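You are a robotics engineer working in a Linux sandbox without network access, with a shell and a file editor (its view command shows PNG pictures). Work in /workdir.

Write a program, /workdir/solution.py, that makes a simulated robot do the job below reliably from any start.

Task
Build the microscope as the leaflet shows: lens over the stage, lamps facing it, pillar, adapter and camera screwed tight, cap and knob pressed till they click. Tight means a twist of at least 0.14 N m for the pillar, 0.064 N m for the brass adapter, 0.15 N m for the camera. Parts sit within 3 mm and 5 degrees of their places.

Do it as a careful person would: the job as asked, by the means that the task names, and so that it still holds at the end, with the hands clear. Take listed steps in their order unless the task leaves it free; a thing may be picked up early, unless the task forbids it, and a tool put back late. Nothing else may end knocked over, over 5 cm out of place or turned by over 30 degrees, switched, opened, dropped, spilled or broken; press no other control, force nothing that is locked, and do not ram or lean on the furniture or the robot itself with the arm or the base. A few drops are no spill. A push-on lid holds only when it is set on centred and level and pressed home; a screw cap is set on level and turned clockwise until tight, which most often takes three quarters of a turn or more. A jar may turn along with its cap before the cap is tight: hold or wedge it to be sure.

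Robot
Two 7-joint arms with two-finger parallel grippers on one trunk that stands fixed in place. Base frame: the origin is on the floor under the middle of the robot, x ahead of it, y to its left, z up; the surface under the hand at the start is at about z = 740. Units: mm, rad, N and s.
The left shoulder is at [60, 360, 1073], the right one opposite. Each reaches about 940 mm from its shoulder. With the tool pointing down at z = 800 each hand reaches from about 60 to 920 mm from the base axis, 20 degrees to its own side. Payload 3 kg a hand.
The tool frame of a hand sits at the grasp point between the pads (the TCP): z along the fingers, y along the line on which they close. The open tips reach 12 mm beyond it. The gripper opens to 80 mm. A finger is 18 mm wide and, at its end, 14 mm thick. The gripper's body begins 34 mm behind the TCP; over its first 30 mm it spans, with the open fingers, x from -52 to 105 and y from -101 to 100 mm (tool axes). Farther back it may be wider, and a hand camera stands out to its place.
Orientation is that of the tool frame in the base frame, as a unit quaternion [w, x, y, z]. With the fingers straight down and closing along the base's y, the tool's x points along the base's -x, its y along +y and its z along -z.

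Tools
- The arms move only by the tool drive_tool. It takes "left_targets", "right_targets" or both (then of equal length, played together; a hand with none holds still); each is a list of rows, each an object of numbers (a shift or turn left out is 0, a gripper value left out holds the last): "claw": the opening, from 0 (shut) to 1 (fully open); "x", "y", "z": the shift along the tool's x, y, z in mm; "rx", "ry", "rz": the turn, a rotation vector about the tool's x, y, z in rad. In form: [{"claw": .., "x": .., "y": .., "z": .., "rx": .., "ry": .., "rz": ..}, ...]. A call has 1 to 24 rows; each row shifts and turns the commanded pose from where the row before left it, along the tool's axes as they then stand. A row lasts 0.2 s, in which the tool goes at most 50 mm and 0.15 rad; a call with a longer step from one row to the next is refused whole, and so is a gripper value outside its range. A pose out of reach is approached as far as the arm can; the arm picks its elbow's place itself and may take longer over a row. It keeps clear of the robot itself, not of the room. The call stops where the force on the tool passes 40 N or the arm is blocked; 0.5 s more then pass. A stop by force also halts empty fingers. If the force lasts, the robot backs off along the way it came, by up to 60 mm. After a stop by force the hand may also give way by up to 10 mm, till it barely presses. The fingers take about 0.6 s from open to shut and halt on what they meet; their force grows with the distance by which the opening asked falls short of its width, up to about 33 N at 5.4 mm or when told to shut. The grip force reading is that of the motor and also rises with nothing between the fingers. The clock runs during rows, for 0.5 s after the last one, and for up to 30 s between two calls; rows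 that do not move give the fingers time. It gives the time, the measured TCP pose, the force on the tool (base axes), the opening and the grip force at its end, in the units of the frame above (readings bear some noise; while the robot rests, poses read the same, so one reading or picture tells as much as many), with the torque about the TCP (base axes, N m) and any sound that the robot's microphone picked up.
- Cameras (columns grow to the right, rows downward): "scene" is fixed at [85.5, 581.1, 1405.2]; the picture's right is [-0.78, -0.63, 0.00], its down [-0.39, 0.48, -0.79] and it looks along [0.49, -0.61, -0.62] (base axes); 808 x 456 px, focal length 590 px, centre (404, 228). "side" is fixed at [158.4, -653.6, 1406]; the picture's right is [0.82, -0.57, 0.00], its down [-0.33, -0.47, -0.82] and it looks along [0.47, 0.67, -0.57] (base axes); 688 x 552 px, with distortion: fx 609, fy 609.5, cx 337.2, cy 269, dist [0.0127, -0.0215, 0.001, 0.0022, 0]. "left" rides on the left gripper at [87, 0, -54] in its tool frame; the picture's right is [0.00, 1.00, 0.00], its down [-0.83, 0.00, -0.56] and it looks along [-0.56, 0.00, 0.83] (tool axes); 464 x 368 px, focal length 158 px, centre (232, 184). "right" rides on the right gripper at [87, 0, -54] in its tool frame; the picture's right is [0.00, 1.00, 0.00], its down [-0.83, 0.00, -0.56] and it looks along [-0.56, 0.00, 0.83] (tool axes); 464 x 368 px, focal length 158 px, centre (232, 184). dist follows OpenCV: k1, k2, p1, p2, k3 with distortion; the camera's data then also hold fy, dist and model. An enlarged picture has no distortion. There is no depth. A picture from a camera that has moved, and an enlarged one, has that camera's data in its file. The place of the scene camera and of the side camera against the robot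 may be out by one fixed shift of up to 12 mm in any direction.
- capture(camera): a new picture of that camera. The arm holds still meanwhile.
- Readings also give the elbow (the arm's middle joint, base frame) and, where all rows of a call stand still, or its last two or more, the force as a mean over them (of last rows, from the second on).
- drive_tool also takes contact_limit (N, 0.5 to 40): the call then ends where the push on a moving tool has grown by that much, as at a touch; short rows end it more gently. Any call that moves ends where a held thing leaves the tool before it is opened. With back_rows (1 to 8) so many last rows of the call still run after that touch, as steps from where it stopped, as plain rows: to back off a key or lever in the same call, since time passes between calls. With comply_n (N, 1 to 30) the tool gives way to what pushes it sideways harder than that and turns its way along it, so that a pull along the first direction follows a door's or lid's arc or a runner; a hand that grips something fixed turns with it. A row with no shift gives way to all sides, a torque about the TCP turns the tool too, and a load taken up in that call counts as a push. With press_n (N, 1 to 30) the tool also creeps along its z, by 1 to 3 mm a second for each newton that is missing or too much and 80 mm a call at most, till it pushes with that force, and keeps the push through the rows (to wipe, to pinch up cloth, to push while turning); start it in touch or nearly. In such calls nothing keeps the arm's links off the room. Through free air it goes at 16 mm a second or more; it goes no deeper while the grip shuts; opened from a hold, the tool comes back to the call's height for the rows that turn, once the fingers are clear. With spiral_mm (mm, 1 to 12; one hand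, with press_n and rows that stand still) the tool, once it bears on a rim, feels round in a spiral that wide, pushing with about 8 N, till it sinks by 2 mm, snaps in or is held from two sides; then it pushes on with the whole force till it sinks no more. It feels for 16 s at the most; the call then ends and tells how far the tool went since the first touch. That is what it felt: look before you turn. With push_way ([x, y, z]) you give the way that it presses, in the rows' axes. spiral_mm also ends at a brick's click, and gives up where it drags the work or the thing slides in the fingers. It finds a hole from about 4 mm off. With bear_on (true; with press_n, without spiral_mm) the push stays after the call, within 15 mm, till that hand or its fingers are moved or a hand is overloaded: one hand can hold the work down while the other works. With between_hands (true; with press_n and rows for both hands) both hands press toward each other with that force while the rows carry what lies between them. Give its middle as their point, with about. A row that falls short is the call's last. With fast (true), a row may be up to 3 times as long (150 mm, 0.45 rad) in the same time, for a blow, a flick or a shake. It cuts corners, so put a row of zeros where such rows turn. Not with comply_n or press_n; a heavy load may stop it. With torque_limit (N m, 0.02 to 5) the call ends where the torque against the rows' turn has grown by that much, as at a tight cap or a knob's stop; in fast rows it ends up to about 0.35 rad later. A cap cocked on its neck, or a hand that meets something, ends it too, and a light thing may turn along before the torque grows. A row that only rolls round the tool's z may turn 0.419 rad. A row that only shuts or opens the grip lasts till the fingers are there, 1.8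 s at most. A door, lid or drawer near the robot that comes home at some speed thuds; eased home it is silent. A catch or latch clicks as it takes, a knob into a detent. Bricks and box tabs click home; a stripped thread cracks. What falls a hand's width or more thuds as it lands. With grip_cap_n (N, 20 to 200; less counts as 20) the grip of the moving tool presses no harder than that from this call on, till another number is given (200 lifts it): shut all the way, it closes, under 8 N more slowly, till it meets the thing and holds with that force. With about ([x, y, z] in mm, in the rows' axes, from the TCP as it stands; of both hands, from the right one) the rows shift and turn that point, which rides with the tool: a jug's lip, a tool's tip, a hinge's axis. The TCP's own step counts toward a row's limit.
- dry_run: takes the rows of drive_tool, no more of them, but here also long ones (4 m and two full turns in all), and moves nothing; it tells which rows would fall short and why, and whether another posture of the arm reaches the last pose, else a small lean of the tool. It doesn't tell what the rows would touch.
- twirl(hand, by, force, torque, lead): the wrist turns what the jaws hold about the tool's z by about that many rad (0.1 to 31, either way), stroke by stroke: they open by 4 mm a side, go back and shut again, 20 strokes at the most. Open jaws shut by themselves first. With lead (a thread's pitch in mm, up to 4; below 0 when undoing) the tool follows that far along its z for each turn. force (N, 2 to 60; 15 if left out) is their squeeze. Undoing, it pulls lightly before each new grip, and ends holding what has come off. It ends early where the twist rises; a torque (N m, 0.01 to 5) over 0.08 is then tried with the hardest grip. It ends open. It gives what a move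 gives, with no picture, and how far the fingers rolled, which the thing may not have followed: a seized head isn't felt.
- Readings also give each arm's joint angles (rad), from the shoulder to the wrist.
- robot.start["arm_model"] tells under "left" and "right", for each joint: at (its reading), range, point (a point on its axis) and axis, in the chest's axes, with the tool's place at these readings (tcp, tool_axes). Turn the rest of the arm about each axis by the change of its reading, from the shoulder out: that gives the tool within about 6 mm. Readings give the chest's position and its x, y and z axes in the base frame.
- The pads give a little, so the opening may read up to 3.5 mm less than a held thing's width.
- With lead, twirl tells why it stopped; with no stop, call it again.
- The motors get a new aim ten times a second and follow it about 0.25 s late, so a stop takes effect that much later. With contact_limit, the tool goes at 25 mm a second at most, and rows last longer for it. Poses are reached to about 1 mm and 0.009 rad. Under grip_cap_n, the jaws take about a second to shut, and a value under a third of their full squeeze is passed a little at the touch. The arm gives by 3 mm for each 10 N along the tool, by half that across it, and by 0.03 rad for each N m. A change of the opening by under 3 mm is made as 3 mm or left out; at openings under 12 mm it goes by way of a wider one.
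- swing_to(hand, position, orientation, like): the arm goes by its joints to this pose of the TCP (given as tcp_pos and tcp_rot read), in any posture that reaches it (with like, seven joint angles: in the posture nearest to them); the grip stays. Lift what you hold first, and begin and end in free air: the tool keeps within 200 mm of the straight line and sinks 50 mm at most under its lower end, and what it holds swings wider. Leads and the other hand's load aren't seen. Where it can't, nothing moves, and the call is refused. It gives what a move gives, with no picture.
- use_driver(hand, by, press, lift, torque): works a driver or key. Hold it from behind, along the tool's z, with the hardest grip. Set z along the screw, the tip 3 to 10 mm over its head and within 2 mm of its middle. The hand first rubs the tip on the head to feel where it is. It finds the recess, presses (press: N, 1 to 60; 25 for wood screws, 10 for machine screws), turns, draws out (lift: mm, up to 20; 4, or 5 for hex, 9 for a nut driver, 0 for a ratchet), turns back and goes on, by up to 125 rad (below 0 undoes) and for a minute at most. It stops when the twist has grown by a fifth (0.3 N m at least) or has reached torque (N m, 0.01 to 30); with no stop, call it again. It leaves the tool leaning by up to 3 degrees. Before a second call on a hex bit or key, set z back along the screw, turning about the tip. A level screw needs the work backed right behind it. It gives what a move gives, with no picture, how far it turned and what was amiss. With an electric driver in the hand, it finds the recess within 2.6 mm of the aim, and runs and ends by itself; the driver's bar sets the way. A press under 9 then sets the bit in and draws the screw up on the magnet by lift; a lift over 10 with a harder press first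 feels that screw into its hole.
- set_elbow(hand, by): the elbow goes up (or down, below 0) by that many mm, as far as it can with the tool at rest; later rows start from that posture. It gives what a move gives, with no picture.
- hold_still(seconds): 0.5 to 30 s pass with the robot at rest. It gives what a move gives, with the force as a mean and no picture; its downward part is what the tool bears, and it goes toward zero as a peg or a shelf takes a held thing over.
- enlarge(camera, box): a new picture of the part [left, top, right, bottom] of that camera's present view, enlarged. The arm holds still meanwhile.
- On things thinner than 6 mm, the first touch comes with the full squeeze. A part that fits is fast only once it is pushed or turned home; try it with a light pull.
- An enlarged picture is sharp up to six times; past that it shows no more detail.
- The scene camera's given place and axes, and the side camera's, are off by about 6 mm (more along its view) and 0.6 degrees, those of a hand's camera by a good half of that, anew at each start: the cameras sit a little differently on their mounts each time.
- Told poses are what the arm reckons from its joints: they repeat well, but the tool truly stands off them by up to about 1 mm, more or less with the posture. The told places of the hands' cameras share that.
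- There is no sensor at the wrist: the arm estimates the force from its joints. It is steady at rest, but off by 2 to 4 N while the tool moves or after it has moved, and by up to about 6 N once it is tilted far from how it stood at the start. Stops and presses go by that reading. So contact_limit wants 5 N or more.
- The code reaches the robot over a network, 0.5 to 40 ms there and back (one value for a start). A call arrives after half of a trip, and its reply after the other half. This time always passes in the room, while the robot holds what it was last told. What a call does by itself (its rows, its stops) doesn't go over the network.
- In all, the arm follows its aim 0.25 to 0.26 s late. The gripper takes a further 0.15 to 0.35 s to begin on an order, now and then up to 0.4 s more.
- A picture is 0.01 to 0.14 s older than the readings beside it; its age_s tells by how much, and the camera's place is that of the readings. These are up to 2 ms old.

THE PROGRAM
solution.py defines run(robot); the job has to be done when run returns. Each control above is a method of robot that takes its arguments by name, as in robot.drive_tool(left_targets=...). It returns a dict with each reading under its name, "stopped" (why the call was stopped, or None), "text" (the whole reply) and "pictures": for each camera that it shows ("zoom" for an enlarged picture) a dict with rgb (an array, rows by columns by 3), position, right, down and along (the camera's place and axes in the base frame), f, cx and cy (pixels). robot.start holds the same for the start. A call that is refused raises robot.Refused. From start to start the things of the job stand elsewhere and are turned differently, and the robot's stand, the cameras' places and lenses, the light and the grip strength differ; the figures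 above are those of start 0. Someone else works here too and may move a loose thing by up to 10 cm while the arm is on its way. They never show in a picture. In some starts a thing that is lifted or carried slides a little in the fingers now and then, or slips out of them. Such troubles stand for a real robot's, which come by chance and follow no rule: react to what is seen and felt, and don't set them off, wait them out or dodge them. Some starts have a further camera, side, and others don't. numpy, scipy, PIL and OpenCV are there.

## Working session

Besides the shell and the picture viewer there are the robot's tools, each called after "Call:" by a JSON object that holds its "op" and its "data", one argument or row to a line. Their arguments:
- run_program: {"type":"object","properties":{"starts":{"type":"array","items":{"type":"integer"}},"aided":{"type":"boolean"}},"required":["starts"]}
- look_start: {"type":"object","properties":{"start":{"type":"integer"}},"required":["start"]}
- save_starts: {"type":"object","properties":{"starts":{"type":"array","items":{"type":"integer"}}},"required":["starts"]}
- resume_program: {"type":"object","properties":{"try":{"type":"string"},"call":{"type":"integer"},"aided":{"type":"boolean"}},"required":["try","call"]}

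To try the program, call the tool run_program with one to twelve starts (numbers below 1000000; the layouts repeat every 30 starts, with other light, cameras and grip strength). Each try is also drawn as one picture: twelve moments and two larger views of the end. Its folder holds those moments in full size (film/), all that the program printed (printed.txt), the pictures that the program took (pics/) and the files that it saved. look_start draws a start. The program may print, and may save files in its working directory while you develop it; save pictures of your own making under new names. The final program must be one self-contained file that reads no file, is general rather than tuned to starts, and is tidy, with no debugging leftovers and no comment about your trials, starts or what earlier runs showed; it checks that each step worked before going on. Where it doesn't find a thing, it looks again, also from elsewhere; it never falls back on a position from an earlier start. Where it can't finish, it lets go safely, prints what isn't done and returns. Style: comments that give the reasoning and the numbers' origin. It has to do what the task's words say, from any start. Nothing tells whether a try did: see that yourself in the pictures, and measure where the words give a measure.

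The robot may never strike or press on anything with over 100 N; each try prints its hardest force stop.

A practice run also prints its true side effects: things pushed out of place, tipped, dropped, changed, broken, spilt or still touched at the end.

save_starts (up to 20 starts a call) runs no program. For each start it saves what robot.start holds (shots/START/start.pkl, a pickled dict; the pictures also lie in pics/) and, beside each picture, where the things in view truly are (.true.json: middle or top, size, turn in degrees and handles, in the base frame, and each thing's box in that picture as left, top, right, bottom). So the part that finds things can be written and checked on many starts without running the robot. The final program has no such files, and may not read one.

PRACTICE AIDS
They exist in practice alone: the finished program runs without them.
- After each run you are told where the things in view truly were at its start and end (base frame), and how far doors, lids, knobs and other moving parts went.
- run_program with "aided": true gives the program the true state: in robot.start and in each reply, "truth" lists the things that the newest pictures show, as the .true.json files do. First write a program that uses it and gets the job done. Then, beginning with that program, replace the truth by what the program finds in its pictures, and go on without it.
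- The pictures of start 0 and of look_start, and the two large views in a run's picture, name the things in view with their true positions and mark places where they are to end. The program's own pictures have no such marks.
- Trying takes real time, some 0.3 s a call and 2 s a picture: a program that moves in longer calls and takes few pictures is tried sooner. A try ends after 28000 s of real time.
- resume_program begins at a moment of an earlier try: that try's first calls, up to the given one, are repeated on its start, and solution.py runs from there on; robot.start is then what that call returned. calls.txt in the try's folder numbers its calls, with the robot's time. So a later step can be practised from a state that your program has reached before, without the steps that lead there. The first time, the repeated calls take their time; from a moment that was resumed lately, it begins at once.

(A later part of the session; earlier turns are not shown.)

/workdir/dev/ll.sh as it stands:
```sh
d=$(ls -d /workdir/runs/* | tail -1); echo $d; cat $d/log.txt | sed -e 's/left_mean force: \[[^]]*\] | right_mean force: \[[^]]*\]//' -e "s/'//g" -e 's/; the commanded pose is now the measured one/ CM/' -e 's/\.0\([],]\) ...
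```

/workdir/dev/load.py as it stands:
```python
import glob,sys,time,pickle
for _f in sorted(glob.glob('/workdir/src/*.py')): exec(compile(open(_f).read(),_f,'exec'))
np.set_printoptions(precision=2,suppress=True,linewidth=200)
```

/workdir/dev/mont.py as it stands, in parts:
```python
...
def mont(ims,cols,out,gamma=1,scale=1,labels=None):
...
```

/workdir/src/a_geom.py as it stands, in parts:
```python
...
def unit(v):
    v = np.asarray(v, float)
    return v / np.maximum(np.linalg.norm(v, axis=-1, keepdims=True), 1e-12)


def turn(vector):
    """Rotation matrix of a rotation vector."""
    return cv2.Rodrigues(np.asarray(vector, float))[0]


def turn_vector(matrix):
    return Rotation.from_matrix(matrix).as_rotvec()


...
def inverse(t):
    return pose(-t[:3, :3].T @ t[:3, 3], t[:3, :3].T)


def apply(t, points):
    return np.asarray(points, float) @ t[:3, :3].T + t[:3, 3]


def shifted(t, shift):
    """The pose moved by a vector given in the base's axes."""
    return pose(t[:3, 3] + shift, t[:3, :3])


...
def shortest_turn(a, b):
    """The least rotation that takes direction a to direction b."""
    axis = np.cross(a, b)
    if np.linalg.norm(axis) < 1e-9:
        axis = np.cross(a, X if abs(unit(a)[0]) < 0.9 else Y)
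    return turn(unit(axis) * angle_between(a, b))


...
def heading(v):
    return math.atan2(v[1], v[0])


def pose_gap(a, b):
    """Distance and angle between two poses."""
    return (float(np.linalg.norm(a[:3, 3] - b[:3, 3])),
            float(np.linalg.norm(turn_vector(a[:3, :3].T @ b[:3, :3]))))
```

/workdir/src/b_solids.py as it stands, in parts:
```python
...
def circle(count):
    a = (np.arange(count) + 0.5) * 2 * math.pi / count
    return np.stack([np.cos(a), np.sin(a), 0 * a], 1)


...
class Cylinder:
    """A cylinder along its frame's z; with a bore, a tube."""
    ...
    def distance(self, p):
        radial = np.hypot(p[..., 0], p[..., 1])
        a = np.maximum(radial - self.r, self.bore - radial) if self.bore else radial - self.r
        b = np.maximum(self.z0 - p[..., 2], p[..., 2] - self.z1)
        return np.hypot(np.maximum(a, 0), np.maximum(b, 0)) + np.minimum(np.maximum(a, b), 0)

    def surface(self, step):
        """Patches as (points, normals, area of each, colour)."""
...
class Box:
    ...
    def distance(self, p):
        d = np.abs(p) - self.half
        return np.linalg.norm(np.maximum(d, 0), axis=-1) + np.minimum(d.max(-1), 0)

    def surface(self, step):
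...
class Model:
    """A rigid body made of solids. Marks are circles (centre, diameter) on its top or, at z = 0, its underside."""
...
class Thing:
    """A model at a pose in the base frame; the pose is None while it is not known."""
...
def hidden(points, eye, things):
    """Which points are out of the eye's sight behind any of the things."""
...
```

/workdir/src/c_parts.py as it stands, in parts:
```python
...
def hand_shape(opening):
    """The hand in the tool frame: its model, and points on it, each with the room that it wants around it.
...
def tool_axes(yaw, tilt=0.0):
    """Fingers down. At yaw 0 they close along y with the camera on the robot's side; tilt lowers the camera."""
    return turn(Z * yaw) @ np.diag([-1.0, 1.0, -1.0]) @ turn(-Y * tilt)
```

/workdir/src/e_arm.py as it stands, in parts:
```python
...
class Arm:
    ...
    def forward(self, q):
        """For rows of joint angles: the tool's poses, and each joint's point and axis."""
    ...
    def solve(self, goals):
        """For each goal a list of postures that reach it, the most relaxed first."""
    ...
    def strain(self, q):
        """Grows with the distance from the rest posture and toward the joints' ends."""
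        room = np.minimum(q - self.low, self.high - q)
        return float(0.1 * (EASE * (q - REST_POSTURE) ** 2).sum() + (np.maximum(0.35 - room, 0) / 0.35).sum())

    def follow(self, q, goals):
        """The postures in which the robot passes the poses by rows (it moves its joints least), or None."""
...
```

```bash
cd /workdir; cat > src/f_hand.py <<'E'
# ----------------------------------------------------------------------------
# Moving the arms. The robot keeps clear of itself only, so each move is checked
# here against all that is known to stand in the room.
# ----------------------------------------------------------------------------

FREE_AIR = 25.0  # room kept around a swinging hand, whose path is known only roughly
HORIZON = 60.0   # room beyond this is not told apart
ROW_SHIFT, ROW_TURN, ROWS = 40.0, 0.14, 24  # just under what drive_tool takes
PARKING = {"left": (400, 500, 1150), "right": (400, -500, 1150)}  # out of the other hand's way and view
TRUNK = Model([Box((-200, 190), (-200, 200), (0, 1500), LIGHT)])


class Trouble(Exception):
    """Something went wrong that a new look and a new try may mend."""


class Rig:
    """The robot, its newest readings, and the things in the room."""

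    def __init__(self, robot):
        self.robot, self.reading = robot, dict(robot.start)
        self.random = np.random.default_rng(0)
        self.things = [Thing("trunk", TRUNK, np.eye(4))]
        self.hands = left, right = Hand(self, "left"), Hand(self, "right")
        left.other, right.other = right, left

    def call(self, control, **arguments):
        try:
            reply = getattr(self.robot, control)(**arguments)
        except self.robot.Refused as reason:
            raise Trouble(f"{control} was refused: {reason}") from None
        self.reading.update(reply)
        for hand in self.hands:
            if hand.held:
                hand.held.pose = hand.pose @ hand.hold
        return reply

    def rest(self, seconds=0.6):
        """The arms settle within about a second of a move's last row."""
        self.call("hold_still", seconds=seconds)

    def known(self, but=()):
        return [thing for thing in self.things if thing.pose is not None and thing not in but]


def room_left(points, wanted, tools, things):
    """For each tool pose, the least gap between the things and points that ride with the tool."""
    tools = np.asarray(tools)
    middle = (points.min(0) + points.max(0)) / 2
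    reach = np.linalg.norm(points - middle, axis=1).max() + HORIZON
    middles = tools[:, :3, :3] @ middle + tools[:, :3, 3]
    room = np.full(len(tools), HORIZON)
    for thing in things:
        near = (thing.distance(middles, 0) < reach) & (room > -10)
        if near.any():
            placed = points @ tools[near, :3, :3].transpose(0, 2, 1) + tools[near, None, :3, 3]
            room[near] = np.minimum(room[near], (thing.distance(placed, HORIZON) - wanted).min(1))
    return room


class Hand:
    """One arm with its gripper, its camera, and what it holds."""

    def __init__(self, rig, side):
        self.rig, self.side, self.other = rig, side, None
        chest = pose(rig.reading["chest position"], np.transpose(rig.reading["chest axes"]))
        self.arm = Arm(rig.reading["arm_model"][side], chest)
        self.aim = self.pose              # the commanded pose, from which rows start
        self.mount = np.eye(4)            # the camera's true pose in its told one
        self.held = self.hold = None      # the thing in the fingers, and its pose in the tool frame

    def read(self, name):
        return np.array(self.rig.reading[f"{self.side}_{name}"], float)

    @property
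    def pose(self):
        return pose(self.read("tcp_pos"), Rotation.from_quat(np.roll(self.read("tcp_rot"), -1)).as_matrix())

    @property
    def posture(self):
        return self.read("joint angles")

    @property
    def width(self):
        return float(self.read("width"))

    # ---- Room

    def body(self, tool=None, posture=None, opening=None):
        """The hand and the arm as things, as they stand or as they would."""
        _, points, _ = self.arm.forward((self.posture if posture is None else posture)[None])
        joints, links = points[0, [0, 3, 4, 6]], []
        for a, b, radius in zip(joints, joints[1:], (80, 80, 60)):
            links.append(Cylinder(2 * radius, -0.7 * radius, np.linalg.norm(b - a) + 0.7 * radius, LIGHT,
                                  frame=pose(a, shortest_turn(Z, b - a))))
        shape = hand_shape(round(self.width if opening is None else opening))[0]
        return [Thing("hand", shape, self.pose if tool is None else tool), Thing("arm", Model(links), np.eye(4))]

    def obstacles(self):
        return self.rig.known(but=[self.held]) + self.other.body()

    def room(self, tools, things, opening=None, load=None):
        """The room left at each pose for the hand, and for a load given as (model, pose in the tool frame)."""
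        _, points, wanted = hand_shape(round(self.width if opening is None else opening))
        room = room_left(points, wanted, tools, things)
        if load:
            room = np.minimum(room, room_left(apply(load[1], load[0].shell), 0.0, tools, things))
        return room

    def arm_room(self, postures, things):
        centres, radii = self.arm.links(np.asarray(postures))
        return np.min([(thing.distance(centres, 150) - radii).min(1) for thing in things], axis=0)

    @property
    def load(self):
        return (self.held.model, self.hold) if self.held else None

    def way_out(self, tool, posture, way, things, opening=None, load=None):
        """The straight path from a pose into free air as (poses, postures), or None if it gets tighter on the way."""
        distances = np.r_[0:20:4, 20:330:12]
        path = np.array([shifted(tool, unit(way) * d) for d in distances])
        room = self.room(path, things, opening, load)
        free = np.flatnonzero(room >= FREE_AIR + 3)
        if not len(free) or room[:free[0] + 1].min() < min(room[0] - 0.7, 1.5):
            return None
        path = path[:free[0] + 1]
        postures = self.arm.follow(posture, path)
        if postures is None:
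            return None
        arm_room = self.arm_room(postures, things)
        return (path, postures) if arm_room.min() > min(arm_room[0] - 3, 0) else None

    # ---- Moves

    def drive(self, rows, **options):
        return self._heed(self.rig.call("drive_tool", **{f"{self.side}_targets": rows}, **options))

    def _heed(self, reply):
        """Raise on the stops that nobody asked for; after them the robot aims where it stands."""
        stop = reply["stopped"] or ""
        if "left the tool" in stop:
            self.aim = self.pose
            raise self.lose()
        if "passed its limit" in stop or "blocked" in stop:
            self.aim = self.pose
            raise Trouble(f"the {self.side} hand ran into something")
        return reply

    def lose(self):
        name = self.held.name if self.held else "load"
        self.held = None
        return Trouble(f"the {name} slipped out of the {self.side} hand")

    def move(self, goal, step=ROW_SHIFT, swivel=ROW_TURN, linger=0, **options):
        """Go straight to a pose. Gives the last reply, whose "stopped" tells whether a limit ended the move."""
        start = self.aim
        shift, spin = goal[:3, 3] - start[:3, 3], turn_vector(start[:3, :3].T @ goal[:3, :3])
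        count = max(1, math.ceil(np.linalg.norm(shift) / step), math.ceil(np.linalg.norm(spin) / swivel))
        rows = [dict(zip(("x", "y", "z", "rx", "ry", "rz"),
                         map(float, np.r_[shift @ start[:3, :3] @ turn(spin * i / count), spin] / count)))
                for i in range(count)] + [{}] * linger
        for first in range(0, len(rows), ROWS):
            reply = self.drive(rows[first:first + ROWS], **options)
            if reply["stopped"]:
                self.aim = self.pose
                if "rows' line" in reply["stopped"]:
                    share = (self.aim[:3, 3] - start[:3, 3]) @ shift / max(shift @ shift, 1e-6)
                    self.aim = pose(start[:3, 3] + share * shift, start[:3, :3] @ turn(share * spin))
                return reply
        self.aim = goal
        gap, twist = pose_gap(self.pose, goal)
        if "out of reach" in reply["text"] and (gap > 4 or twist > 0.05):
            self.aim = self.pose
            raise Trouble(f"the {self.side} hand fell {gap:.0f} mm short of its aim")
        return reply

    def grip(self, opening):
        self.drive([{"claw": min(1.0, opening / FULL_OPENING)}])

    def swing(self, tool, posture):
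        quaternion = np.roll(Rotation.from_matrix(tool[:3, :3]).as_quat(), 1)
        reply = self.rig.call("swing_to", hand=self.side, position=tool[:3, 3].tolist(),
                              orientation=quaternion.tolist(), like=posture.tolist())
        self.aim = self.pose if self._heed(reply)["stopped"] else tool
        if pose_gap(self.pose, tool)[0] > 10:
            self.aim = self.pose
            raise Trouble(f"the {self.side} hand did not get where it was sent")

    def back_off(self, first=Z):
        """Leave a tight place in a straight line, the given way if that is clear."""
        things, back = self.obstacles(), -self.aim[:3, 2]
        for way in (first, Z, back, Z + back, Z - X, -X, Z + Y, Z - Y, Y, -Y):
            found = np.linalg.norm(way) > 0.1 and self.way_out(self.aim, self.posture, way, things, load=self.load)
            if found:
                if len(found[0]) > 1:
                    self.move(found[0][-1], step=25)
                return
        self.move(shifted(self.aim, unit(first) * 60), step=10, contact_limit=10)

    def _leg(self, a, b, things, slack):
        """The way between two postures with all joints in step, as (poses, postures, room); None if it isn't clear."""
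        postures = np.linspace(a, b, 3 + int(np.abs(b - a).max() / 0.05))
        tools = self.arm.forward(postures)[0]
        if self.arm_room(postures, things).min() < slack[1]:
            return None
        room = self.room(tools, things, load=self.load)
        return (tools, postures, room) if room.min() >= slack[0] else None

    def _route(self, goal):
        """Clear legs to a posture, by A* over raised copies of both ends and random postures near them."""
        things, ends = self.obstacles(), np.array([self.posture, goal])
        tools = self.arm.forward(ends)[0]
        slack = (min(FREE_AIR - 5, self.room(tools, things, load=self.load).min() - 2),
                 min(10, self.arm_room(ends, things).min() - 5))
        stops = list(ends) + [self.parked()[1]]
        for tool, posture in zip(tools, ends):
            for way in (Z, Z - X):
                raised = self.arm.follow(posture, [shifted(tool, way * d) for d in (50, 110, 190)])
                stops += [] if raised is None else list(raised)
        for extra in (0, 40):
            blend = self.rig.random.uniform(size=(extra, 1))
            noise = self.rig.random.normal(size=(extra, 7)) * 0.35 - 0.25 * np.eye(7)[1]
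            stops += list(np.clip(blend * ends[0] + (1 - blend) * ends[1] + noise, self.arm.low, self.arm.high))
            queue, reached = [(0.0, 0.0, 0, 0)], {}
            while queue and 1 not in reached:
                _, cost, stop, before = heapq.heappop(queue)
                leg = stop not in reached and (stop == 0 or self._leg(stops[before], stops[stop], things, slack))
                if leg:
                    reached[stop] = reached[before] + [leg] if stop else []
                    for i, posture in enumerate(stops):
                        so_far = cost + np.linalg.norm(posture - stops[stop]) + 0.2
                        heapq.heappush(queue, (so_far + np.linalg.norm(goal - posture), so_far, i, stop))
            if 1 in reached:
                return reached[1]
        raise Trouble(f"no clear way for the {self.side} arm")

    def travel(self, tool, posture):
        """Go through free air to a pose, in swings so short that a straight path would be clear as well."""
        self.back_off()
        swings = []
        for tools, postures, room in self._route(posture):
            places, first = tools[:, :3, 3], 0
            while first < len(places) - 1:
                last = len(places) - 1
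                while last > first + 1:
                    chord = np.linspace(places[first], places[last], last - first + 1)
                    bulge = np.linalg.norm(places[first:last + 1] - chord, axis=1)
                    if (bulge < 0.7 * room[first:last + 1]).all():
                        break
                    last -= 1
                swings.append((tools[last], postures[last]))
                first = last
        for stop in swings[:-1] + [(tool, posture)]:
            self.swing(*stop)

    @functools.lru_cache(maxsize=None)
    def parked(self):
        tool = pose(PARKING[self.side], tool_axes(0))
        return tool, self.arm.solve([tool])[0][0]

    def park(self):
        if pose_gap(self.pose, self.parked()[0])[0] > 20:
            self.travel(*self.parked())
E
python3 - <<'E'
import pickle
s=pickle.load(open('/workdir/shots/5/start.pkl','rb'))
print([k for k in s]); p=s['pictures']['left']; print({k:(v if k!='rgb' else v.shape) for k,v in p.items()}); print(s['left_tcp_rot'],s['left_tcp_pos'])
import numpy as np
for k in range(0,30,3):
    s=pickle.load(open(f'/workdir/shots/{k}/start.pkl','rb')); print(k,s['left_tcp_pos'],s['right_tcp_pos'],s['chest position'],s['pictures']['left']['f'],s['pictures']['left']['rgb'].shape, list(s['pictures']))
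E
```

```text
['stopped', 'text', 'time', 'left_tcp_pos', 'left_tcp_rot', 'left_wrist_force', 'left_wrist_torque', 'left_width', 'left_grasp_force', 'left_joint angles', 'left_elbow', 'right_tcp_pos', 'right_tcp_rot', 'right_wrist_force', 'right_wrist_torque', 'right_width', 'right_grasp_force', 'right_joint angles', 'right_elbow', 'chest position', 'chest axes', 'pictures', 'arm_model']
{'position': array([ 461.3,  310.1, 1098.6]), 'right': array([6.e-04, 1.e+00, 4.e-04]), 'down': array([ 8.270e-01, -7.000e-04,  5.622e-01]), 'along': array([ 0.5622, -0.    , -0.827 ]), 'f': 158.4, 'cx': 232.0, 'cy': 184.0, 'age_s': 0.026, 'rgb': (368, 464, 3)}
[0.0, 0.0, 1.0, 0.0] [547.2, 309.4, 1044.1]
0 [628.4, 215.1, 1055.0] [617.1, -250.8, 1017.0] [0.1, -0.1, 1073.1] 158.4 (368, 464, 3) ['scene', 'right', 'left', 'side']
3 [436.6, 364.2, 1063.0] [672.3, -177.9, 1037.7] [0.0, -0.0, 1073.0] 158.4 (368, 464, 3) ['scene', 'right', 'left', 'side']
6 [639.0, 141.9, 1089.7] [491.1, -281.4, 1015.9] [-0.1, -0.1, 1072.9] 158.4 (368, 464, 3) ['scene', 'right', 'left', 'side']
9 [473.0, 224.0, 1067.7] [557.0, -279.9, 1014.5] [0.0, 0.1, 1073.1] 158.4 (368, 464, 3) ['scene', 'right', 'left', 'side']
12 [501.0, 175.3, 1013.8] [456.4, -250.6, 1087.1] [0.1, 0.1, 1072.9] 158.4 (368, 464, 3) ['scene', 'right', 'left', 'side']
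15 [507.4, 277.7, 1052.2] [579.2, -156.8, 1087.7] [0.1, -0.1, 1073.1] 158.4 (368, 464, 3) ['scene', 'right', 'left', 'side']
18 [594.0, 224.5, 1034.1] [464.5, -253.2, 1007.3] [0.1, 0.1, 1072.9] 158.4 (368, 464, 3) ['scene', 'right', 'left', 'side']
21 [522.2, 343.5, 1018.7] [569.8, -169.2, 1012.9] [-0.0, -0.2, 1073.0] 158.4 (368, 464, 3) ['scene', 'right', 'left', 'side']
24 [658.2, 138.7, 1078.2] [496.3, -292.8, 1091.6] [-0.0, 0.1, 1072.9] 158.4 (368, 464, 3) ['scene', 'right', 'left', 'side']
27 [558.5, 185.4, 1026.7] [545.1, -196.6, 1020.9] [-0.0, 0.1, 1073.0] 158.4 (368, 464, 3) ['scene', 'right', 'left', 'side']
```

```bash
cd /workdir; df -h . | tail -1; du -sh runs; ls runs/023_start5 runs/010_start5/pics | head -20; head -5 runs/010_start5/calls.txt | cut -c1-300; python3 -c "
import json,glob
f=sorted(glob.glob('/workdir/runs/010_start5/pics/*.json')); print(f[:4]); print(open(f[3]).read()[:600])"; cat dev/fit1.py | head -70
```

```text
/dev/vda        252G  1.9G   80G   3% /
366M	runs
runs/010_start5/pics:
000_left.json
000_left.png
000_right.json
000_right.png
000_scene.json
000_scene.png
000_side.json
000_side.png
007_zoom.json
007_zoom.png
013_zoom.json
013_zoom.png
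019_zoom.json
019_zoom.png
025_zoom.json
025_zoom.png
031_zoom.json
031_zoom.png
037_zoom.json
1 2.1 s drive_tool
2 2.9 s drive_tool
3 4.4 s drive_tool
4 5.7 s drive_tool
5 7.2 s hold_still
['/workdir/runs/010_start5/pics/000_left.json', '/workdir/runs/010_start5/pics/000_right.json', '/workdir/runs/010_start5/pics/000_scene.json', '/workdir/runs/010_start5/pics/000_side.json']
{"position": [230.5, 11.0, 1793.8], "right": [0.5473, -0.837, 0.0], "down": [-0.8003, -0.5233, -0.2929], "along": [0.2451, 0.1603, -0.9562], "f": 752.6, "cx": 337.2, "cy": 269.0, "fy": 753.1, "dist": [0.0127, -0.0215, 0.001, 0.0022, 0], "model": "radial", "age_s": 0.048}
"""offline shape measuring"""
import sys,pickle,glob
exec(open('/workdir/src/a_geom.py').read()); exec(open('/workdir/src/b_solids.py').read())
sys.path.insert(0,'/workdir/dev'); from mont import mont
np.set_printoptions(precision=2,suppress=True,linewidth=200)
class V:
    def __init__(s,pic,cal=None):
        s.T0=pose(pic['position'],Rotation.from_matrix(np.column_stack([pic['right'],pic['down'],pic['along']])).as_matrix())
        s.f,s.c=pic['f'],np.array([pic['cx'],pic['cy']])-0.5; s.rgb=pic['rgb']
        s.im=cv2.GaussianBlur((s.rgb.astype('f4')/255)**2.0,(0,0),0.8); s.set(cal)
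    def set(s,cal):
        s.T=s.T0 if cal is None else s.T0@pose(cal[:3],turn(cal[3:]))
    def proj(s,P):
        q=(P-s.T[:3,3])@s.T[:3,:3]; return s.c+s.f*q[...,:2]/q[...,2:], q[...,2]
def match(v,P,Tn,rng,minc=0.004):
    uv,z=v.proj(P); uv2,_=v.proj(P+0.1*Tn); t=unit(uv2-uv); n=np.stack([-t[:,1],t[:,0]],1)
    s=v.f/z; K=int(np.clip(np.ceil(rng*np.median(s)),3,40)); k=np.arange(-K-1,K+2)
    prof=0
    for o in (-2,-1,0,1,2):
        g=(uv+o*t)[:,None]+k[None,:,None]*n[:,None]
        prof=prof+cv2.remap(v.im,g[...,0].astype('f4'),g[...,1].astype('f4'),cv2.INTER_LINEAR,borderMode=cv2.BORDER_REPLICATE)/5
    g=np.linalg.norm(prof[:,2:]-prof[:,:-2],axis=2)/2
    pk=np.zeros_like(g); pk[:,1:-1]=(g[:,1:-1]>=g[:,2:])&(g[:,1:-1]>=g[:,:-2])
    sc=np.sqrt(g)*pk*np.exp(-0.5*(k[1:-1]/(0.7*K))**2); i=np.clip(sc.argmax(1),1,2*K-1); r=np.arange(len(i))
    a,b,c=g[r,i-1],g[r,i],g[r,i+1]; off=i-K+np.clip(0.5*(a-c)/np.minimum(a-2*b+c,-1e-9),-.5,.5)
    H,W=v.im.shape[:2]
    ok=(b>minc)&(sc.max(1)>0)&(uv[:,0]>3)&(uv[:,0]<W-4)&(uv[:,1]>3)&(uv[:,1]<H-4)
    return uv+off[:,None]*n,n,ok,s,b
def solve(build,p0,free,views,T,cal=None,fitcal=False,rngs=(4,3,2,1.5,1,1,0.7,0.7),prior=(100,100,100,1,1,1),step=1.5):
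    p=dict(p0); cal=np.zeros(6) if cal is None else cal.copy(); T0=T.copy(); x=np.zeros(6)
    def Tof(x): return pose(T0[:3,3]+x[:3],turn(x[3:])@T0[:3,:3])
    for rng in rngs:
        m=build(p); ms={k:build({**p,k:p[k]+1e-3}) for k in free}; T=Tof(x); J=[];R=[];Wt=[]
        for v in views:
            v.set(cal); eye=apply(inverse(T),v.T[:3,3]); P,Tn,sh,ol=m.edges(eye,step)
            tgt,n,ok,s,b=match(v,apply(T,P[sh]),Tn[sh]@T[:3,:3].T,rng)
            f=lambda Pw:((v.proj(Pw)[0]-tgt)*n).sum(1)/s
            r=f(apply(T,P[sh])); cols=[]
            for k in range(6):
                d=np.zeros(6); d[k]=1e-4; cols.append((f(apply(Tof(x+d),P[sh]))-r)/1e-4)
            for k in free:
                P2=ms[k].edges(eye,step)[0]
                cols.append((f(apply(T,P2[sh]))-r)/1e-3 if len(P2)==len(P) else 0*r)
            if fitcal:
                for k in range(6):
                    d=np.zeros(6); d[k]=1e-4; v.set(cal+d); cols.append((f(apply(T,P[sh]))-r)/1e-4)
                v.set(cal)
            J.append(np.array(cols).T[ok]);R.append(r[ok]);Wt.append(np.minimum(b[ok]/0.04,1))
        J=np.vstack(J);R=np.concatenate(R);Wt=np.concatenate(Wt)
        pw=np.r_[1/np.array(prior,float),[0.3]*len(free),([0.2]*3+[100]*3) if fitcal else []]
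        pr=np.r_[x,[p[k]-p0[k] for k in free],cal if fitcal else []]
        d=np.zeros(J.shape[1])
        for it in range(5):
            w=Wt/(1+((R+J@d)/(0.25*rng))**2)**2
            d=-np.linalg.solve(J.T@(J*w[:,None])+np.diag(pw**2),J.T@(w*R)+pw**2*pr)
        x+=d[:6]
        for i,k in enumerate(free): p[k]+=d[6+i]
        if fitcal: cal+=d[-6:]
    for v in views: v.set(cal)
    print('n',len(R),'med',np.median(np.abs(R)).round(3),'T',Tof(x)[:3,3],np.degrees(x[3:]),'cal',cal[:3],np.degrees(cal[3:]))
    print({k:round(float(p[k]),2) for k in free})
    return p,Tof(x),cal
def draw(v,m,T,step=1.5,up=1,im=None):
    if im is None: im=cv2.resize((255*(v.rgb/255.)**0.7).astype('u1'),None,fx=up,fy=up,interpolation=cv2.INTER_CUBIC)
    P,Tn,sh,ol=m.edges(apply(inverse(T),v.T[:3,3]),step); uv=(v.proj(apply(T,P[sh]))[0]+0.5)*up-0.5
    for q in uv: cv2.circle(im,(int(q[0]*16),int(q[1]*16)),10,(255,0,255),-1,cv2.LINE_AA,4)
    return im
def lv(D,n,ks=range(5),cal=None): return [V(pickle.load(open(f'{D}/{n}_{k}.pkl','rb'))['pic'],cal) for k in ks]
```

```bash
cd /workdir; cat > src/d_vision.py <<'E'
# ----------------------------------------------------------------------------
# Pictures
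# ----------------------------------------------------------------------------


def camera_pose(picture):
    axes = np.column_stack([picture["right"], picture["down"], picture["along"]])
    return pose(picture["position"], Rotation.from_matrix(axes).as_matrix())


class View:
    """A hand camera's picture, with the arms as they stood when it was taken."""

    def __init__(self, picture, hand):
        self.hand, self.told, self.rgb = hand, camera_pose(picture), picture["rgb"]
        self.f, self.centre = picture["f"], np.array([picture["cx"], picture["cy"]]) - 0.5
        self.arms = hand.body() + hand.other.body()

    @property
    def pose(self):
        return self.told @ self.hand.mount

    def project(self, points):
        local = apply(inverse(self.pose), points)
        depth = np.maximum(local[..., 2:], 1.0)
        return self.centre + self.f * local[..., :2] / depth, depth[..., 0]
E
cat > src/g_look.py <<'E'
# ----------------------------------------------------------------------------
# Looking. Only the hand cameras are used: they get close, and what is measured
# with a hand's own camera shares that arm's errors, which then cancel.
# ----------------------------------------------------------------------------

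LOOK_DISTANCES = (165, 210, 270, 340, 420)
SHARPEST_ZOOM = 6


def snap(hand, points, border):
    """A picture from where the hand stands, enlarged to the points and a border (mm) around them."""
    wide = hand.wide
    local = apply(inverse(hand.pose @ hand.lens @ hand.mount), points)
    depth = np.maximum(local[:, 2:], 20.0)
    pixels, pad = wide["f"] * local[:, :2] / depth + [wide["cx"], wide["cy"]], wide["f"] * border / depth
    size = np.array(wide["rgb"].shape[1::-1], float)
    low, high = np.clip((pixels - pad).min(0), 0, size), np.clip((pixels + pad).max(0), 0, size)
    span = size * max(((high - low) / size).max(), 1 / SHARPEST_ZOOM)
    corner = np.clip((low + high - span) / 2, 0, size - span)
    reply = hand.rig.call("enlarge", camera=hand.side, box=[round(v) for v in np.r_[corner, corner + span]])
    return View(reply["pictures"]["zoom"], hand)


def aimed(hand, target, yaw, tilt, distance):
    """The tool pose from which the camera looks straight at the target."""
    axes = tool_axes(yaw, tilt)
    return pose(target - axes @ apply(hand.lens, Z * distance), axes)


def take_stand(hand, tools, costs, subject=None):
    """Go to the cheapest of the poses that is in free air and in reach, counting what it hides of the subject."""
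    things = hand.obstacles()
    order = np.argsort(costs)
    best = (math.inf, None, None)
    for batch in np.array_split(order, math.ceil(len(order) / 12)):
        if costs[batch[0]] > best[0]:
            break
        batch = batch[hand.room(tools[batch], things, load=hand.load) >= FREE_AIR + 3]
        for i, postures in zip(batch, hand.arm.solve(tools[batch]) if len(batch) else []):
            for posture in postures[:1]:
                cost = costs[i] + hand.arm.strain(posture) + 0.15 * np.abs(posture - hand.posture).max()
                if subject:
                    cost += 4 * hidden_share(subject, apply(tools[i], EYE), things)
                if cost < best[0] and hand.arm_room([posture], things)[0] > 15:
                    best = (cost, tools[i], posture)
    if best[1] is None:
        raise Trouble(f"no place for the {hand.side} hand to look from")
    hand.travel(*best[1:])
    hand.rig.rest()


def hidden_share(subject, eye, things):
    points, normals, areas, _ = subject.model.surface(8.0)
    points, normals = apply(subject.pose, points), normals @ subject.pose[:3, :3].T
    weights = areas * np.maximum((normals * unit(eye - points)).sum(1), 0)
    return weights @ hidden(points, eye, [thing for thing in things if thing is not subject]) / weights.sum()


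def look_from(hand, target, yaw, tilt, distance):
    """Stand for a look at a point, as near as can be to the given direction and distance."""
    options = np.array(list(itertools.product((0, -0.2, 0.2, -0.4, 0.4, -0.7, 0.7), (0, -0.15, 0.15, -0.3),
                                              (0, 30, 60, 100, 150))))
    tools = np.array([aimed(hand, target, *(option + [yaw, tilt, distance])) for option in options])
    take_stand(hand, tools, np.abs(options) @ [4, 8, 0.015])


def close_up(hand, thing, earlier=(), border=18.0):
    """A near picture of a thing, from another side than the earlier views."""
    middle = thing.middle
    options = np.array(list(itertools.product(np.arange(-180, 180, 15) * DEG, (0, 0.3, -0.25), LOOK_DISTANCES)))
    options = options[options[:, 2] > 1.9 * thing.model.radius]
    tools = np.array([aimed(hand, middle, *option) for option in options])
    costs = options[:, 2] / 120 + 0.8 * np.abs(options[:, 1] - 0.1)
    for view in earlier:
        costs += 2.5 * np.maximum(np.cos(options[:, 0] - heading(middle - view.pose[:3, 3])), 0)
    take_stand(hand, tools, costs, thing)
    return snap(hand, apply(thing.pose, thing.model.shell), border)
E
python3 - <<'E'
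import re
s=open('/workdir/src/f_hand.py').read()
s=s.replace("""        self.mount = np.eye(4)            # the camera's true pose in its told one
""","""        self.wide = rig.reading["pictures"][side]                # the camera's data, not enlarged
        self.lens = inverse(self.pose) @ camera_pose(self.wide)  # its told pose in the tool frame
        self.mount = np.eye(4)            # its true pose in the told one
""")
open('/workdir/src/f_hand.py','w').write(s)
E
cat > dev/rec.py <<'E'
"""recording proxy and replay (development only)"""
import pickle,cv2,numpy as np,time
class Rec:
    def __init__(s,robot,quiet=False):
        s.r=robot; s.start=robot.start; s.Refused=robot.Refused; s.f=open('calls.pkl','wb'); s.n=0; s.put('start',{},robot.start); s.logf=open('log.txt','w'); s.t=0; s.cpu=time.process_time()
    def put(s,name,args,rep):
        r=dict(rep)
        if 'pictures' in r:
            keep=r['pictures'] if name in('enlarge','capture','start') else {}
            r['pictures']={k:{**v,'rgb':cv2.imencode('.png',v['rgb'])[1]} for k,v in keep.items()}
        pickle.dump((name,args,r),s.f); s.f.flush()
    def log(s,*a): print('[%d t%.0f]'%(s.n,s.t),*a,file=s.logf,flush=True)
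    def __getattr__(s,name):
        def f(**k):
            try: rep=getattr(s.r,name)(**k)
            except s.Refused as x:
                s.put(name,k,{'refused':str(x)}); s.log('REFUSED',name,str(x)[:200]); raise
            s.n+=1; s.t=rep.get('time',s.t); s.put(name,k,rep); return rep
        return f
def calls(d):
    out=[]
    with open(d+'/calls.pkl','rb') as f:
        while True:
            try: c=pickle.load(f)
            except EOFError: break
            out.append(c)
    return out
def pics(r):
    for p in r.get('pictures',{}).values():
        if p['rgb'].ndim<3: p['rgb']=cv2.imdecode(p['rgb'],1)
    return r
class Fake:
    class Refused(Exception): pass
    def __init__(s,start): s.start=pics(start)
E
cat > solution.py <<'E'
import sys; sys.path.insert(0,'/workdir/dev')
exec(open('/workdir/dev/load.py').read())
from rec import Rec
import traceback
def run(robot):
    R=Rec(robot); rig=Rig(R); log=R.log
    try: collect(R,rig,log)
    except Exception: log(traceback.format_exc())
def collect(R,rig,log):
    fog=Thing('fog',Model([Box((250,700),(-1000,1000),(600,935),MAT),Box((700,1200),(-1000,1000),(600,1015),MAT)]),np.eye(4)); rig.things.append(fog)
    T={}
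    def note():
        for t in rig.reading.get('truth',[]): T[t['name'],tuple(t.get('centre',[]))]=t
    note(); tags=[]
    for h,sg in zip(rig.hands,(1,-1)):
        look_from(h,np.array([580,sg*60,750.]),-sg*0.5,0,520); rig.call('capture',camera=h.side); note(); tags.append((R.n,'over')); 
        if sg==1: h.park()
    f=[t for t in T.values() if t['name']=='microscope foot'][0]; F=pose([f['centre'][0]-28,f['centre'][1],764])
    foot=Thing('foot',FOOT,F); rig.things+=[foot,Thing('board',WORK_BOARD,F),Thing('table',TABLE,F)]
    fog.model=Model([Box((-200,215),(-1000,1000),(-100,165),MAT),Box((0,100),(-330,330),(0,300),MAT,frame=pose((185,0,-24),turn(Y*27*DEG)))]); fog.pose=F
    for h,sg in ((rig.hands[1],-1),(rig.hands[0],1)):
        h.other.park()
        for y,yaw,tilt,d in ((0,40,0,340),(90,0,25,420),(90,-5,-30,330),(270,25,0,380),(270,-50,0,380),(90,-45,5,380),(0,-95,0,340)):
            c=apply(F,[35,sg*y,-16]); look_from(h,c,sg*yaw*DEG,tilt*DEG,d)
            if y<200: snap(h,apply(F,FOOT.shell),15); tags.append((R.n,'foot')); note()
            if y and tilt<20: snap(h,c+np.array([[a,b,0] for a in(-205,205) for b in(-100,100)]),15); tags.append((R.n,'survey')); note()
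            log(h.side,y,yaw,tilt,'q',h.posture)
    rig.things.remove(fog)
    lf=[t for t in T.values() if t['name']=='microscope leaflet'][0]; log(lf)
    a=(lf['yaw']+90)*DEG; rig.things.append(Thing('leaflet',LEAFLET,pose([*lf['centre'][:2],740],turn(Z*a))@pose([-96.5,0,0]),margin=10))
    parts=[]; seen=set()
    for t in T.values():
        if t['name'] in('stage disc','dimmer knob','pillar','height sleeve','focus arm','pillar cap','zoom lens','brass adapter','camera','lamp'):
            if any(np.linalg.norm(np.array(t['centre'])-p.middle)<5 for p in parts): continue
            s=np.array(t['size'])/2
            if t['tilt']>45: s=np.array([s.max(),s.max(),s[0]])
            p=Thing(t['name'],Model([Box((-s[0],s[0]),(-s[1],s[1]),(-s[2],s[2]),LIGHT)]),pose(t['centre'],turn(Z*t['yaw']*DEG))); parts.append(p)
    rig.things+=parts
    for h,sg in ((rig.hands[0],1),(rig.hands[1],-1)):
        h.other.park()
        for p in sorted(parts,key=lambda p:p.middle[0]):
            if (p.middle[1]-F[1,3]*0.5)*sg>0:
                vs=[]
                for k in range(2):
                    vs.append(close_up(h,p,vs)); tags.append((R.n,p.name,p.middle.tolist()))
    pickle.dump((tags,list(T.values())),open('tags.pkl','wb')); log('done cpu',time.process_time()-R.cpu)
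E
```

```text
(no output)
```

Call:
{"op": "run_program", "data": {
  "starts": [37],
  "aided": true
}}

```text
start 37: the program ran to its end; ended at 42 s after 35 calls; force stops 0; side effects: none; picture: runs/024_start37/film.png
truly, at the start (base frame, mm): stage disc middle [543.0, 125.0, 761.0], turned -90.0 degrees; lamp middle [585.0, -164.0, 757.0], turned 21.0 degrees; lamp middle [475.0, -275.0, 749.0], turned -12.0 degrees; height sleeve middle [855.0, 200.0, 757.0], turned -87.0 degrees; focus arm middle [629.0, 200.0, 765.0], turned -90.0 degrees; zoom lens middle [805.0, -66.0, 767.0], turned 142.0 degrees; dimmer knob middle [587.0, 304.0, 753.0], turned 175.0 degrees; pillar middle [743.0, 115.0, 837.0], turned -90.0 degrees; pillar cap middle [729.0, -224.0, 755.0], turned -10.0 degrees; brass adapter middle [808.0, -260.0, 762.0], turned -142.0 degrees; camera middle [505.0, -97.0, 771.0], turned -80.0 degrees; microscope foot middle [658.0, -15.0, 764.0], turned -90.0 degrees; microscope work board middle [643.0, -15.0, 751.0], turned -90.0 degrees
truly, at the end (base frame, mm): stage disc middle [543.0, 125.0, 761.0], turned -90.0 degrees; lamp middle [585.0, -164.0, 757.0], turned 21.0 degrees; lamp middle [475.0, -275.0, 749.0], turned -12.0 degrees; height sleeve middle [855.0, 200.0, 757.0], turned -87.0 degrees; focus arm middle [629.0, 200.0, 765.0], turned -90.0 degrees; zoom lens middle [805.0, -66.0, 767.0], turned 142.0 degrees; dimmer knob middle [587.0, 304.0, 753.0], turned 175.0 degrees; pillar middle [743.0, 115.0, 837.0], turned -90.0 degrees; pillar cap middle [729.0, -224.0, 755.0], turned -10.0 degrees; brass adapter middle [808.0, -260.0, 762.0], turned -142.0 degrees; camera middle [505.0, -97.0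, 771.0], turned -80.0 degrees
```

```bash
cd /workdir; sh dev/ll.sh
```

```text
/workdir/runs/024_start37
[11 t14] right 0 40 0 q [0.35 0.57 0.18 1.46 0.19 1.24 1.14]
[14 t18] right 90 0 25 q [ 0.18 -0.28  0.06  2.69  0.31  0.49 -0.72]
[19 t24] right 90 -5 -30 q [0.3  1.   0.1  0.69 0.06 1.95 0.3 ]
[23 t29] right 270 25 0 q [ 0.21 -0.05  0.04  2.29  0.01  0.89  0.68]
[26 t33] right 270 -50 0 q [ 0.08  0.   -0.12  2.23  0.    0.91 -0.92]
[30 t36] right 90 -45 5 q [ 0.23 -0.02  0.05  2.32  0.06  0.77 -0.55]
[33 t39] right 0 -95 0 q [ 0.25  0.43  0.14  1.73 -0.07  0.99 -1.24]
[35 t42] Traceback (most recent call last):
  File "solution.py", line 7, in run
    try: collect(R,rig,log)
         ~~~~~~~^^^^^^^^^^^
  File "solution.py", line 24, in collect
    c=apply(F,[35,sg*y,-16]); look_from(h,c,sg*yaw*DEG,tilt*DEG,d)
                              ~~~~~~~~~^^^^^^^^^^^^^^^^^^^^^^^^^^^
  File "/workdir/src/g_look.py", line 64, in look_from
    take_stand(hand, tools, np.abs(options) @ [4, 8, 0.015])
    ~~~~~~~~~~^^^^^^^^^^^^^^^^^^^^^^^^^^^^^^^^^^^^^^^^^^^^^^
  File "/workdir/src/g_look.py", line 47, in take_stand
    raise Trouble(f"no place for the {hand.side} hand to look from")
<run_path>.Trouble: no place for the left hand to look from

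35 42.0 s swing_to
```

```bash
cd /workdir; cat > /tmp/t.py <<'E'
import sys; sys.path.insert(0,'dev'); exec(open('dev/load.py').read()); from rec import *
C=calls('runs/024_start37'); rig=Rig(Fake(C[0][2]))
for c in C[1:]: rig.reading.update(c[2])
F=pose([630,-15,764]); h=rig.hands[0]
fog=Thing('fog',Model([Box((-200,215),(-1000,1000),(-100,165),MAT),Box((0,100),(-330,330),(0,300),MAT,frame=pose((185,0,-24),turn(Y*27*DEG)))]),F)
rig.things.append(fog)
for d in (340,400,490):
  T=aimed(h,apply(F,[35,0,-16]),40*DEG,0,d); print(T[:3,3],[(t.name,h.room([T],[t])) for t in h.obstacles()]); q=h.arm.solve([T])[0]; print(q,[h.arm_room(q,[t]) for t in h.obstacles()] if q else 0)
print(h.pose,h.other.pose)
E
python3 /tmp/t.py
```

```text
[584.58 -81.17 974.59] [('trunk', array([60.])), ('fog', array([33.59])), ('hand', array([60.])), ('arm', array([60.]))]
[array([ 0.52,  0.52,  0.22,  1.6 , -0.13,  1.03,  1.47])] [array([-18.2]), array([80.59]), array([249.55]), array([102.32])]
[ 558.71 -102.81 1024.21] [('trunk', array([60.])), ('fog', array([58.91])), ('hand', array([60.])), ('arm', array([60.]))]
[array([ 0.55,  0.46,  0.24,  1.57, -0.12,  1.13,  1.51])] [array([-33.24]), array([130.21]), array([227.95]), array([124.83])]
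[ 519.9  -135.26 1098.65] [('trunk', array([60.])), ('fog', array([60.])), ('hand', array([60.])), ('arm', array([56.52]))]
[array([ 0.61,  0.4 ,  0.26,  1.47, -0.11,  1.29,  1.58])] [array([-49.75]), array([126.34]), array([195.56]), array([96.25])]
[[  -1.     0.     0.   401. ]
 [   0.     1.     0.   499. ]
 [  -0.     0.    -1.  1149.8]
 [   0.     0.     0.     1. ]] [[  -1.      0.01    0.01  399.6 ]
 [   0.01    1.      0.   -499.9 ]
 [  -0.01    0.     -1.   1149.8 ]
 [   0.      0.      0.      1.  ]]
```

```bash
cd /workdir; python3 - <<'E'
import sys; sys.path.insert(0,'dev'); exec(open('dev/load.py').read())
from mont import mont
ims=[]
for s in range(30):
    S=pickle.load(open(f'shots/{s}/start.pkl','rb'))
    for c in ('scene','side'):
        p=S['pictures'].get(c)
        if p is None: continue
        T=camera_pose(p); q=apply(inverse(T),[150,0,1200]); u=p['f']*q[:2]/q[2]+[p['cx'],p['cy']]; H,W=p['rgb'].shape[:2]
        if q[2]>0 and 0<u[0]<W and -30<u[1]<H: print(s,c,p['position'],u); ims.append((p,T))
out=[]
for p,T in ims[:4]:
    im=p['rgb'].copy()
    for z in range(800,1500,100):
        q=apply(inverse(T),circle(60)*200+[0,0,z]); u=p['f']*q[:,:2]/q[:,2:]+[p['cx'],p['cy']]
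        for a,b in zip(u,q):
            if b[2]>50: cv2.circle(im,(int(a[0]),int(a[1])),1,(255,0,0) if z%200==0 else (0,0,255),-1)
    out.append(im)
if out: mont(out,2,'pics/a.png',scale=0.6)
E
```

```text
0 scene [  85.5  581.1 1405.2] [764.05  63.81]
1 scene [ 848.9  408.6 1638.6] [489.63 -15.39]
1 side [ 198.3    9.4 1756.7] [345.39 503.05]
4 scene [ 907.6  292.8 1665. ] [539.85  10.88]
4 side [  38.8  -37.3 2100.5] [291.3  445.72]
6 scene [ 403.   706.9 1421.5] [733.5   16.21]
6 side [1031.9 -947.6 1613.3] [185.11 -11.62]
7 side [ 374.7  138.7 1748.3] [624.92 523.15]
8 side [ 950.7 -857.2 1506.2] [62.53 28.07]
9 side [ 326.5  126.9 1752.8] [570.58 491.28]
10 scene [  46.5 -603.3 1424.4] [30.08 86.96]
10 side [ 893.3 -833.2 1818.5] [148.73 -22.28]
12 scene [ 419.7  726.6 1403.8] [726.06  26.31]
13 scene [ 811.  -510.9 1568.9] [120.71  -2.3 ]
13 side [ 235.9 -954.6 1628.7] [ 48.43 107.35]
14 side [ -65.5 1160.4 1871.1] [570.13 170.8 ]
15 scene [ 258.9 -624.9 1474.1] [218.57  45.01]
16 scene [ 604.1  721.5 1506.1] [626.61   0.31]
16 side [ 182.   -32.  1741.1] [294.97 458.48]
17 side [ 943.7  730.8 1804.4] [516.41 -28.65]
18 scene [ 726.7 -607.1 1453.7] [283.53 -26.97]
18 side [ 310.9   14.6 1771.6] [380.92 507.21]
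19 side [ 308.7  -89.  1791.4] [201.66 503.8 ]
20 scene [ 763.8 -543.5 1487.2] [211.51  -7.06]
20 side [ 251.  -101.4 2112.1] [218.63 464.83]
21 scene [ 934.5 -798.2 1699.2] [219.51  21.44]
21 side [ 304.1   28.  1802.5] [302.22 514.94]
22 scene [ 726.2  754.4 1439.8] [593.72 -22.82]
22 side [ 518.8 -657.4 1439.4] [100.52  40.1 ]
23 side [-123.5 -744.1 2228.9] [173.56 287.54]
24 scene [ 947.2 -866.1 1825.6] [168.64 -10.87]
26 scene [ 992.7 -431.8 1521.1] [281.31 -29.87]
26 side [ 376.4  137.8 1826. ] [545.57 316.66]
27 scene [ 846.6  656.4 1415.4] [645.78 -29.79]
28 scene [ 354.1 -643.5 1354.3] [122.25  -6.35]
28 side [ 871.   785.7 1865.5] [452.39  -9.29]
29 scene [ 836.6  990.5 1586.1] [568.7   28.83]
29 side [ 276.5  412.3 2051.9] [566.74 298.61]
```

```bash
cd /workdir; python3 - <<'E'
import sys; sys.path.insert(0,'dev'); exec(open('dev/load.py').read())
from mont import mont
out=[]
for s,c in ((23,'side'),(14,'side'),(29,'side'),(26,'side')):
    p=pickle.load(open(f'shots/{s}/start.pkl','rb'))['pictures'][c]; T=camera_pose(p)
    im=p['rgb'].copy()
    for z in range(800,1500,200):
        q=apply(inverse(T),circle(60)*200+[0,0,z]); u=p['f']*q[:,:2]/q[:,2:]+[p['cx'],p['cy']]
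        for a,b in zip(u,q):
            if b[2]>50: cv2.circle(im,(int(a[0]),int(a[1])),2,{800:(255,0,0),1000:(0,200,0),1200:(0,0,255),1400:(255,0,255)}[z],-1)
    out.append(im)
mont(out,2,'pics/a.png',scale=0.7)
E
```

```text
(no output)
```

View /workdir/pics/a.png

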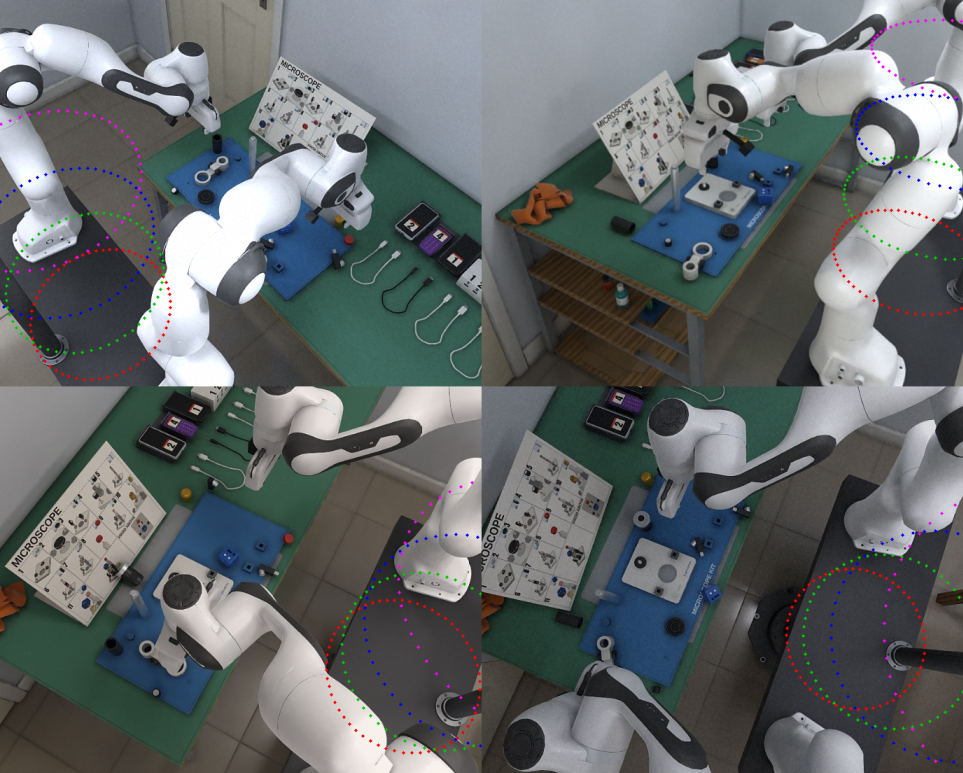

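```bash
cd /workdir; python3 - <<'E'
s=open('/workdir/src/f_hand.py').read()
s=s.replace("""TRUNK = Model([Box((-200, 190), (-200, 200), (0, 1500), LIGHT)])
""","""# The robot's platform with its mast and the two arms' bases.
TRUNK = Model([Box((-200, 190), (-520, 520), (0, 745), BLACK), Cylinder(90, 740, 1800, BLACK, frame=pose((-50, 0, 0)))]
              + [Cylinder(190, 740, 1000, LIGHT, frame=pose((60, y, 0))) for y in (360, -360)])
""")
open('/workdir/src/f_hand.py','w').write(s)
E
```

```text
(no output)
```

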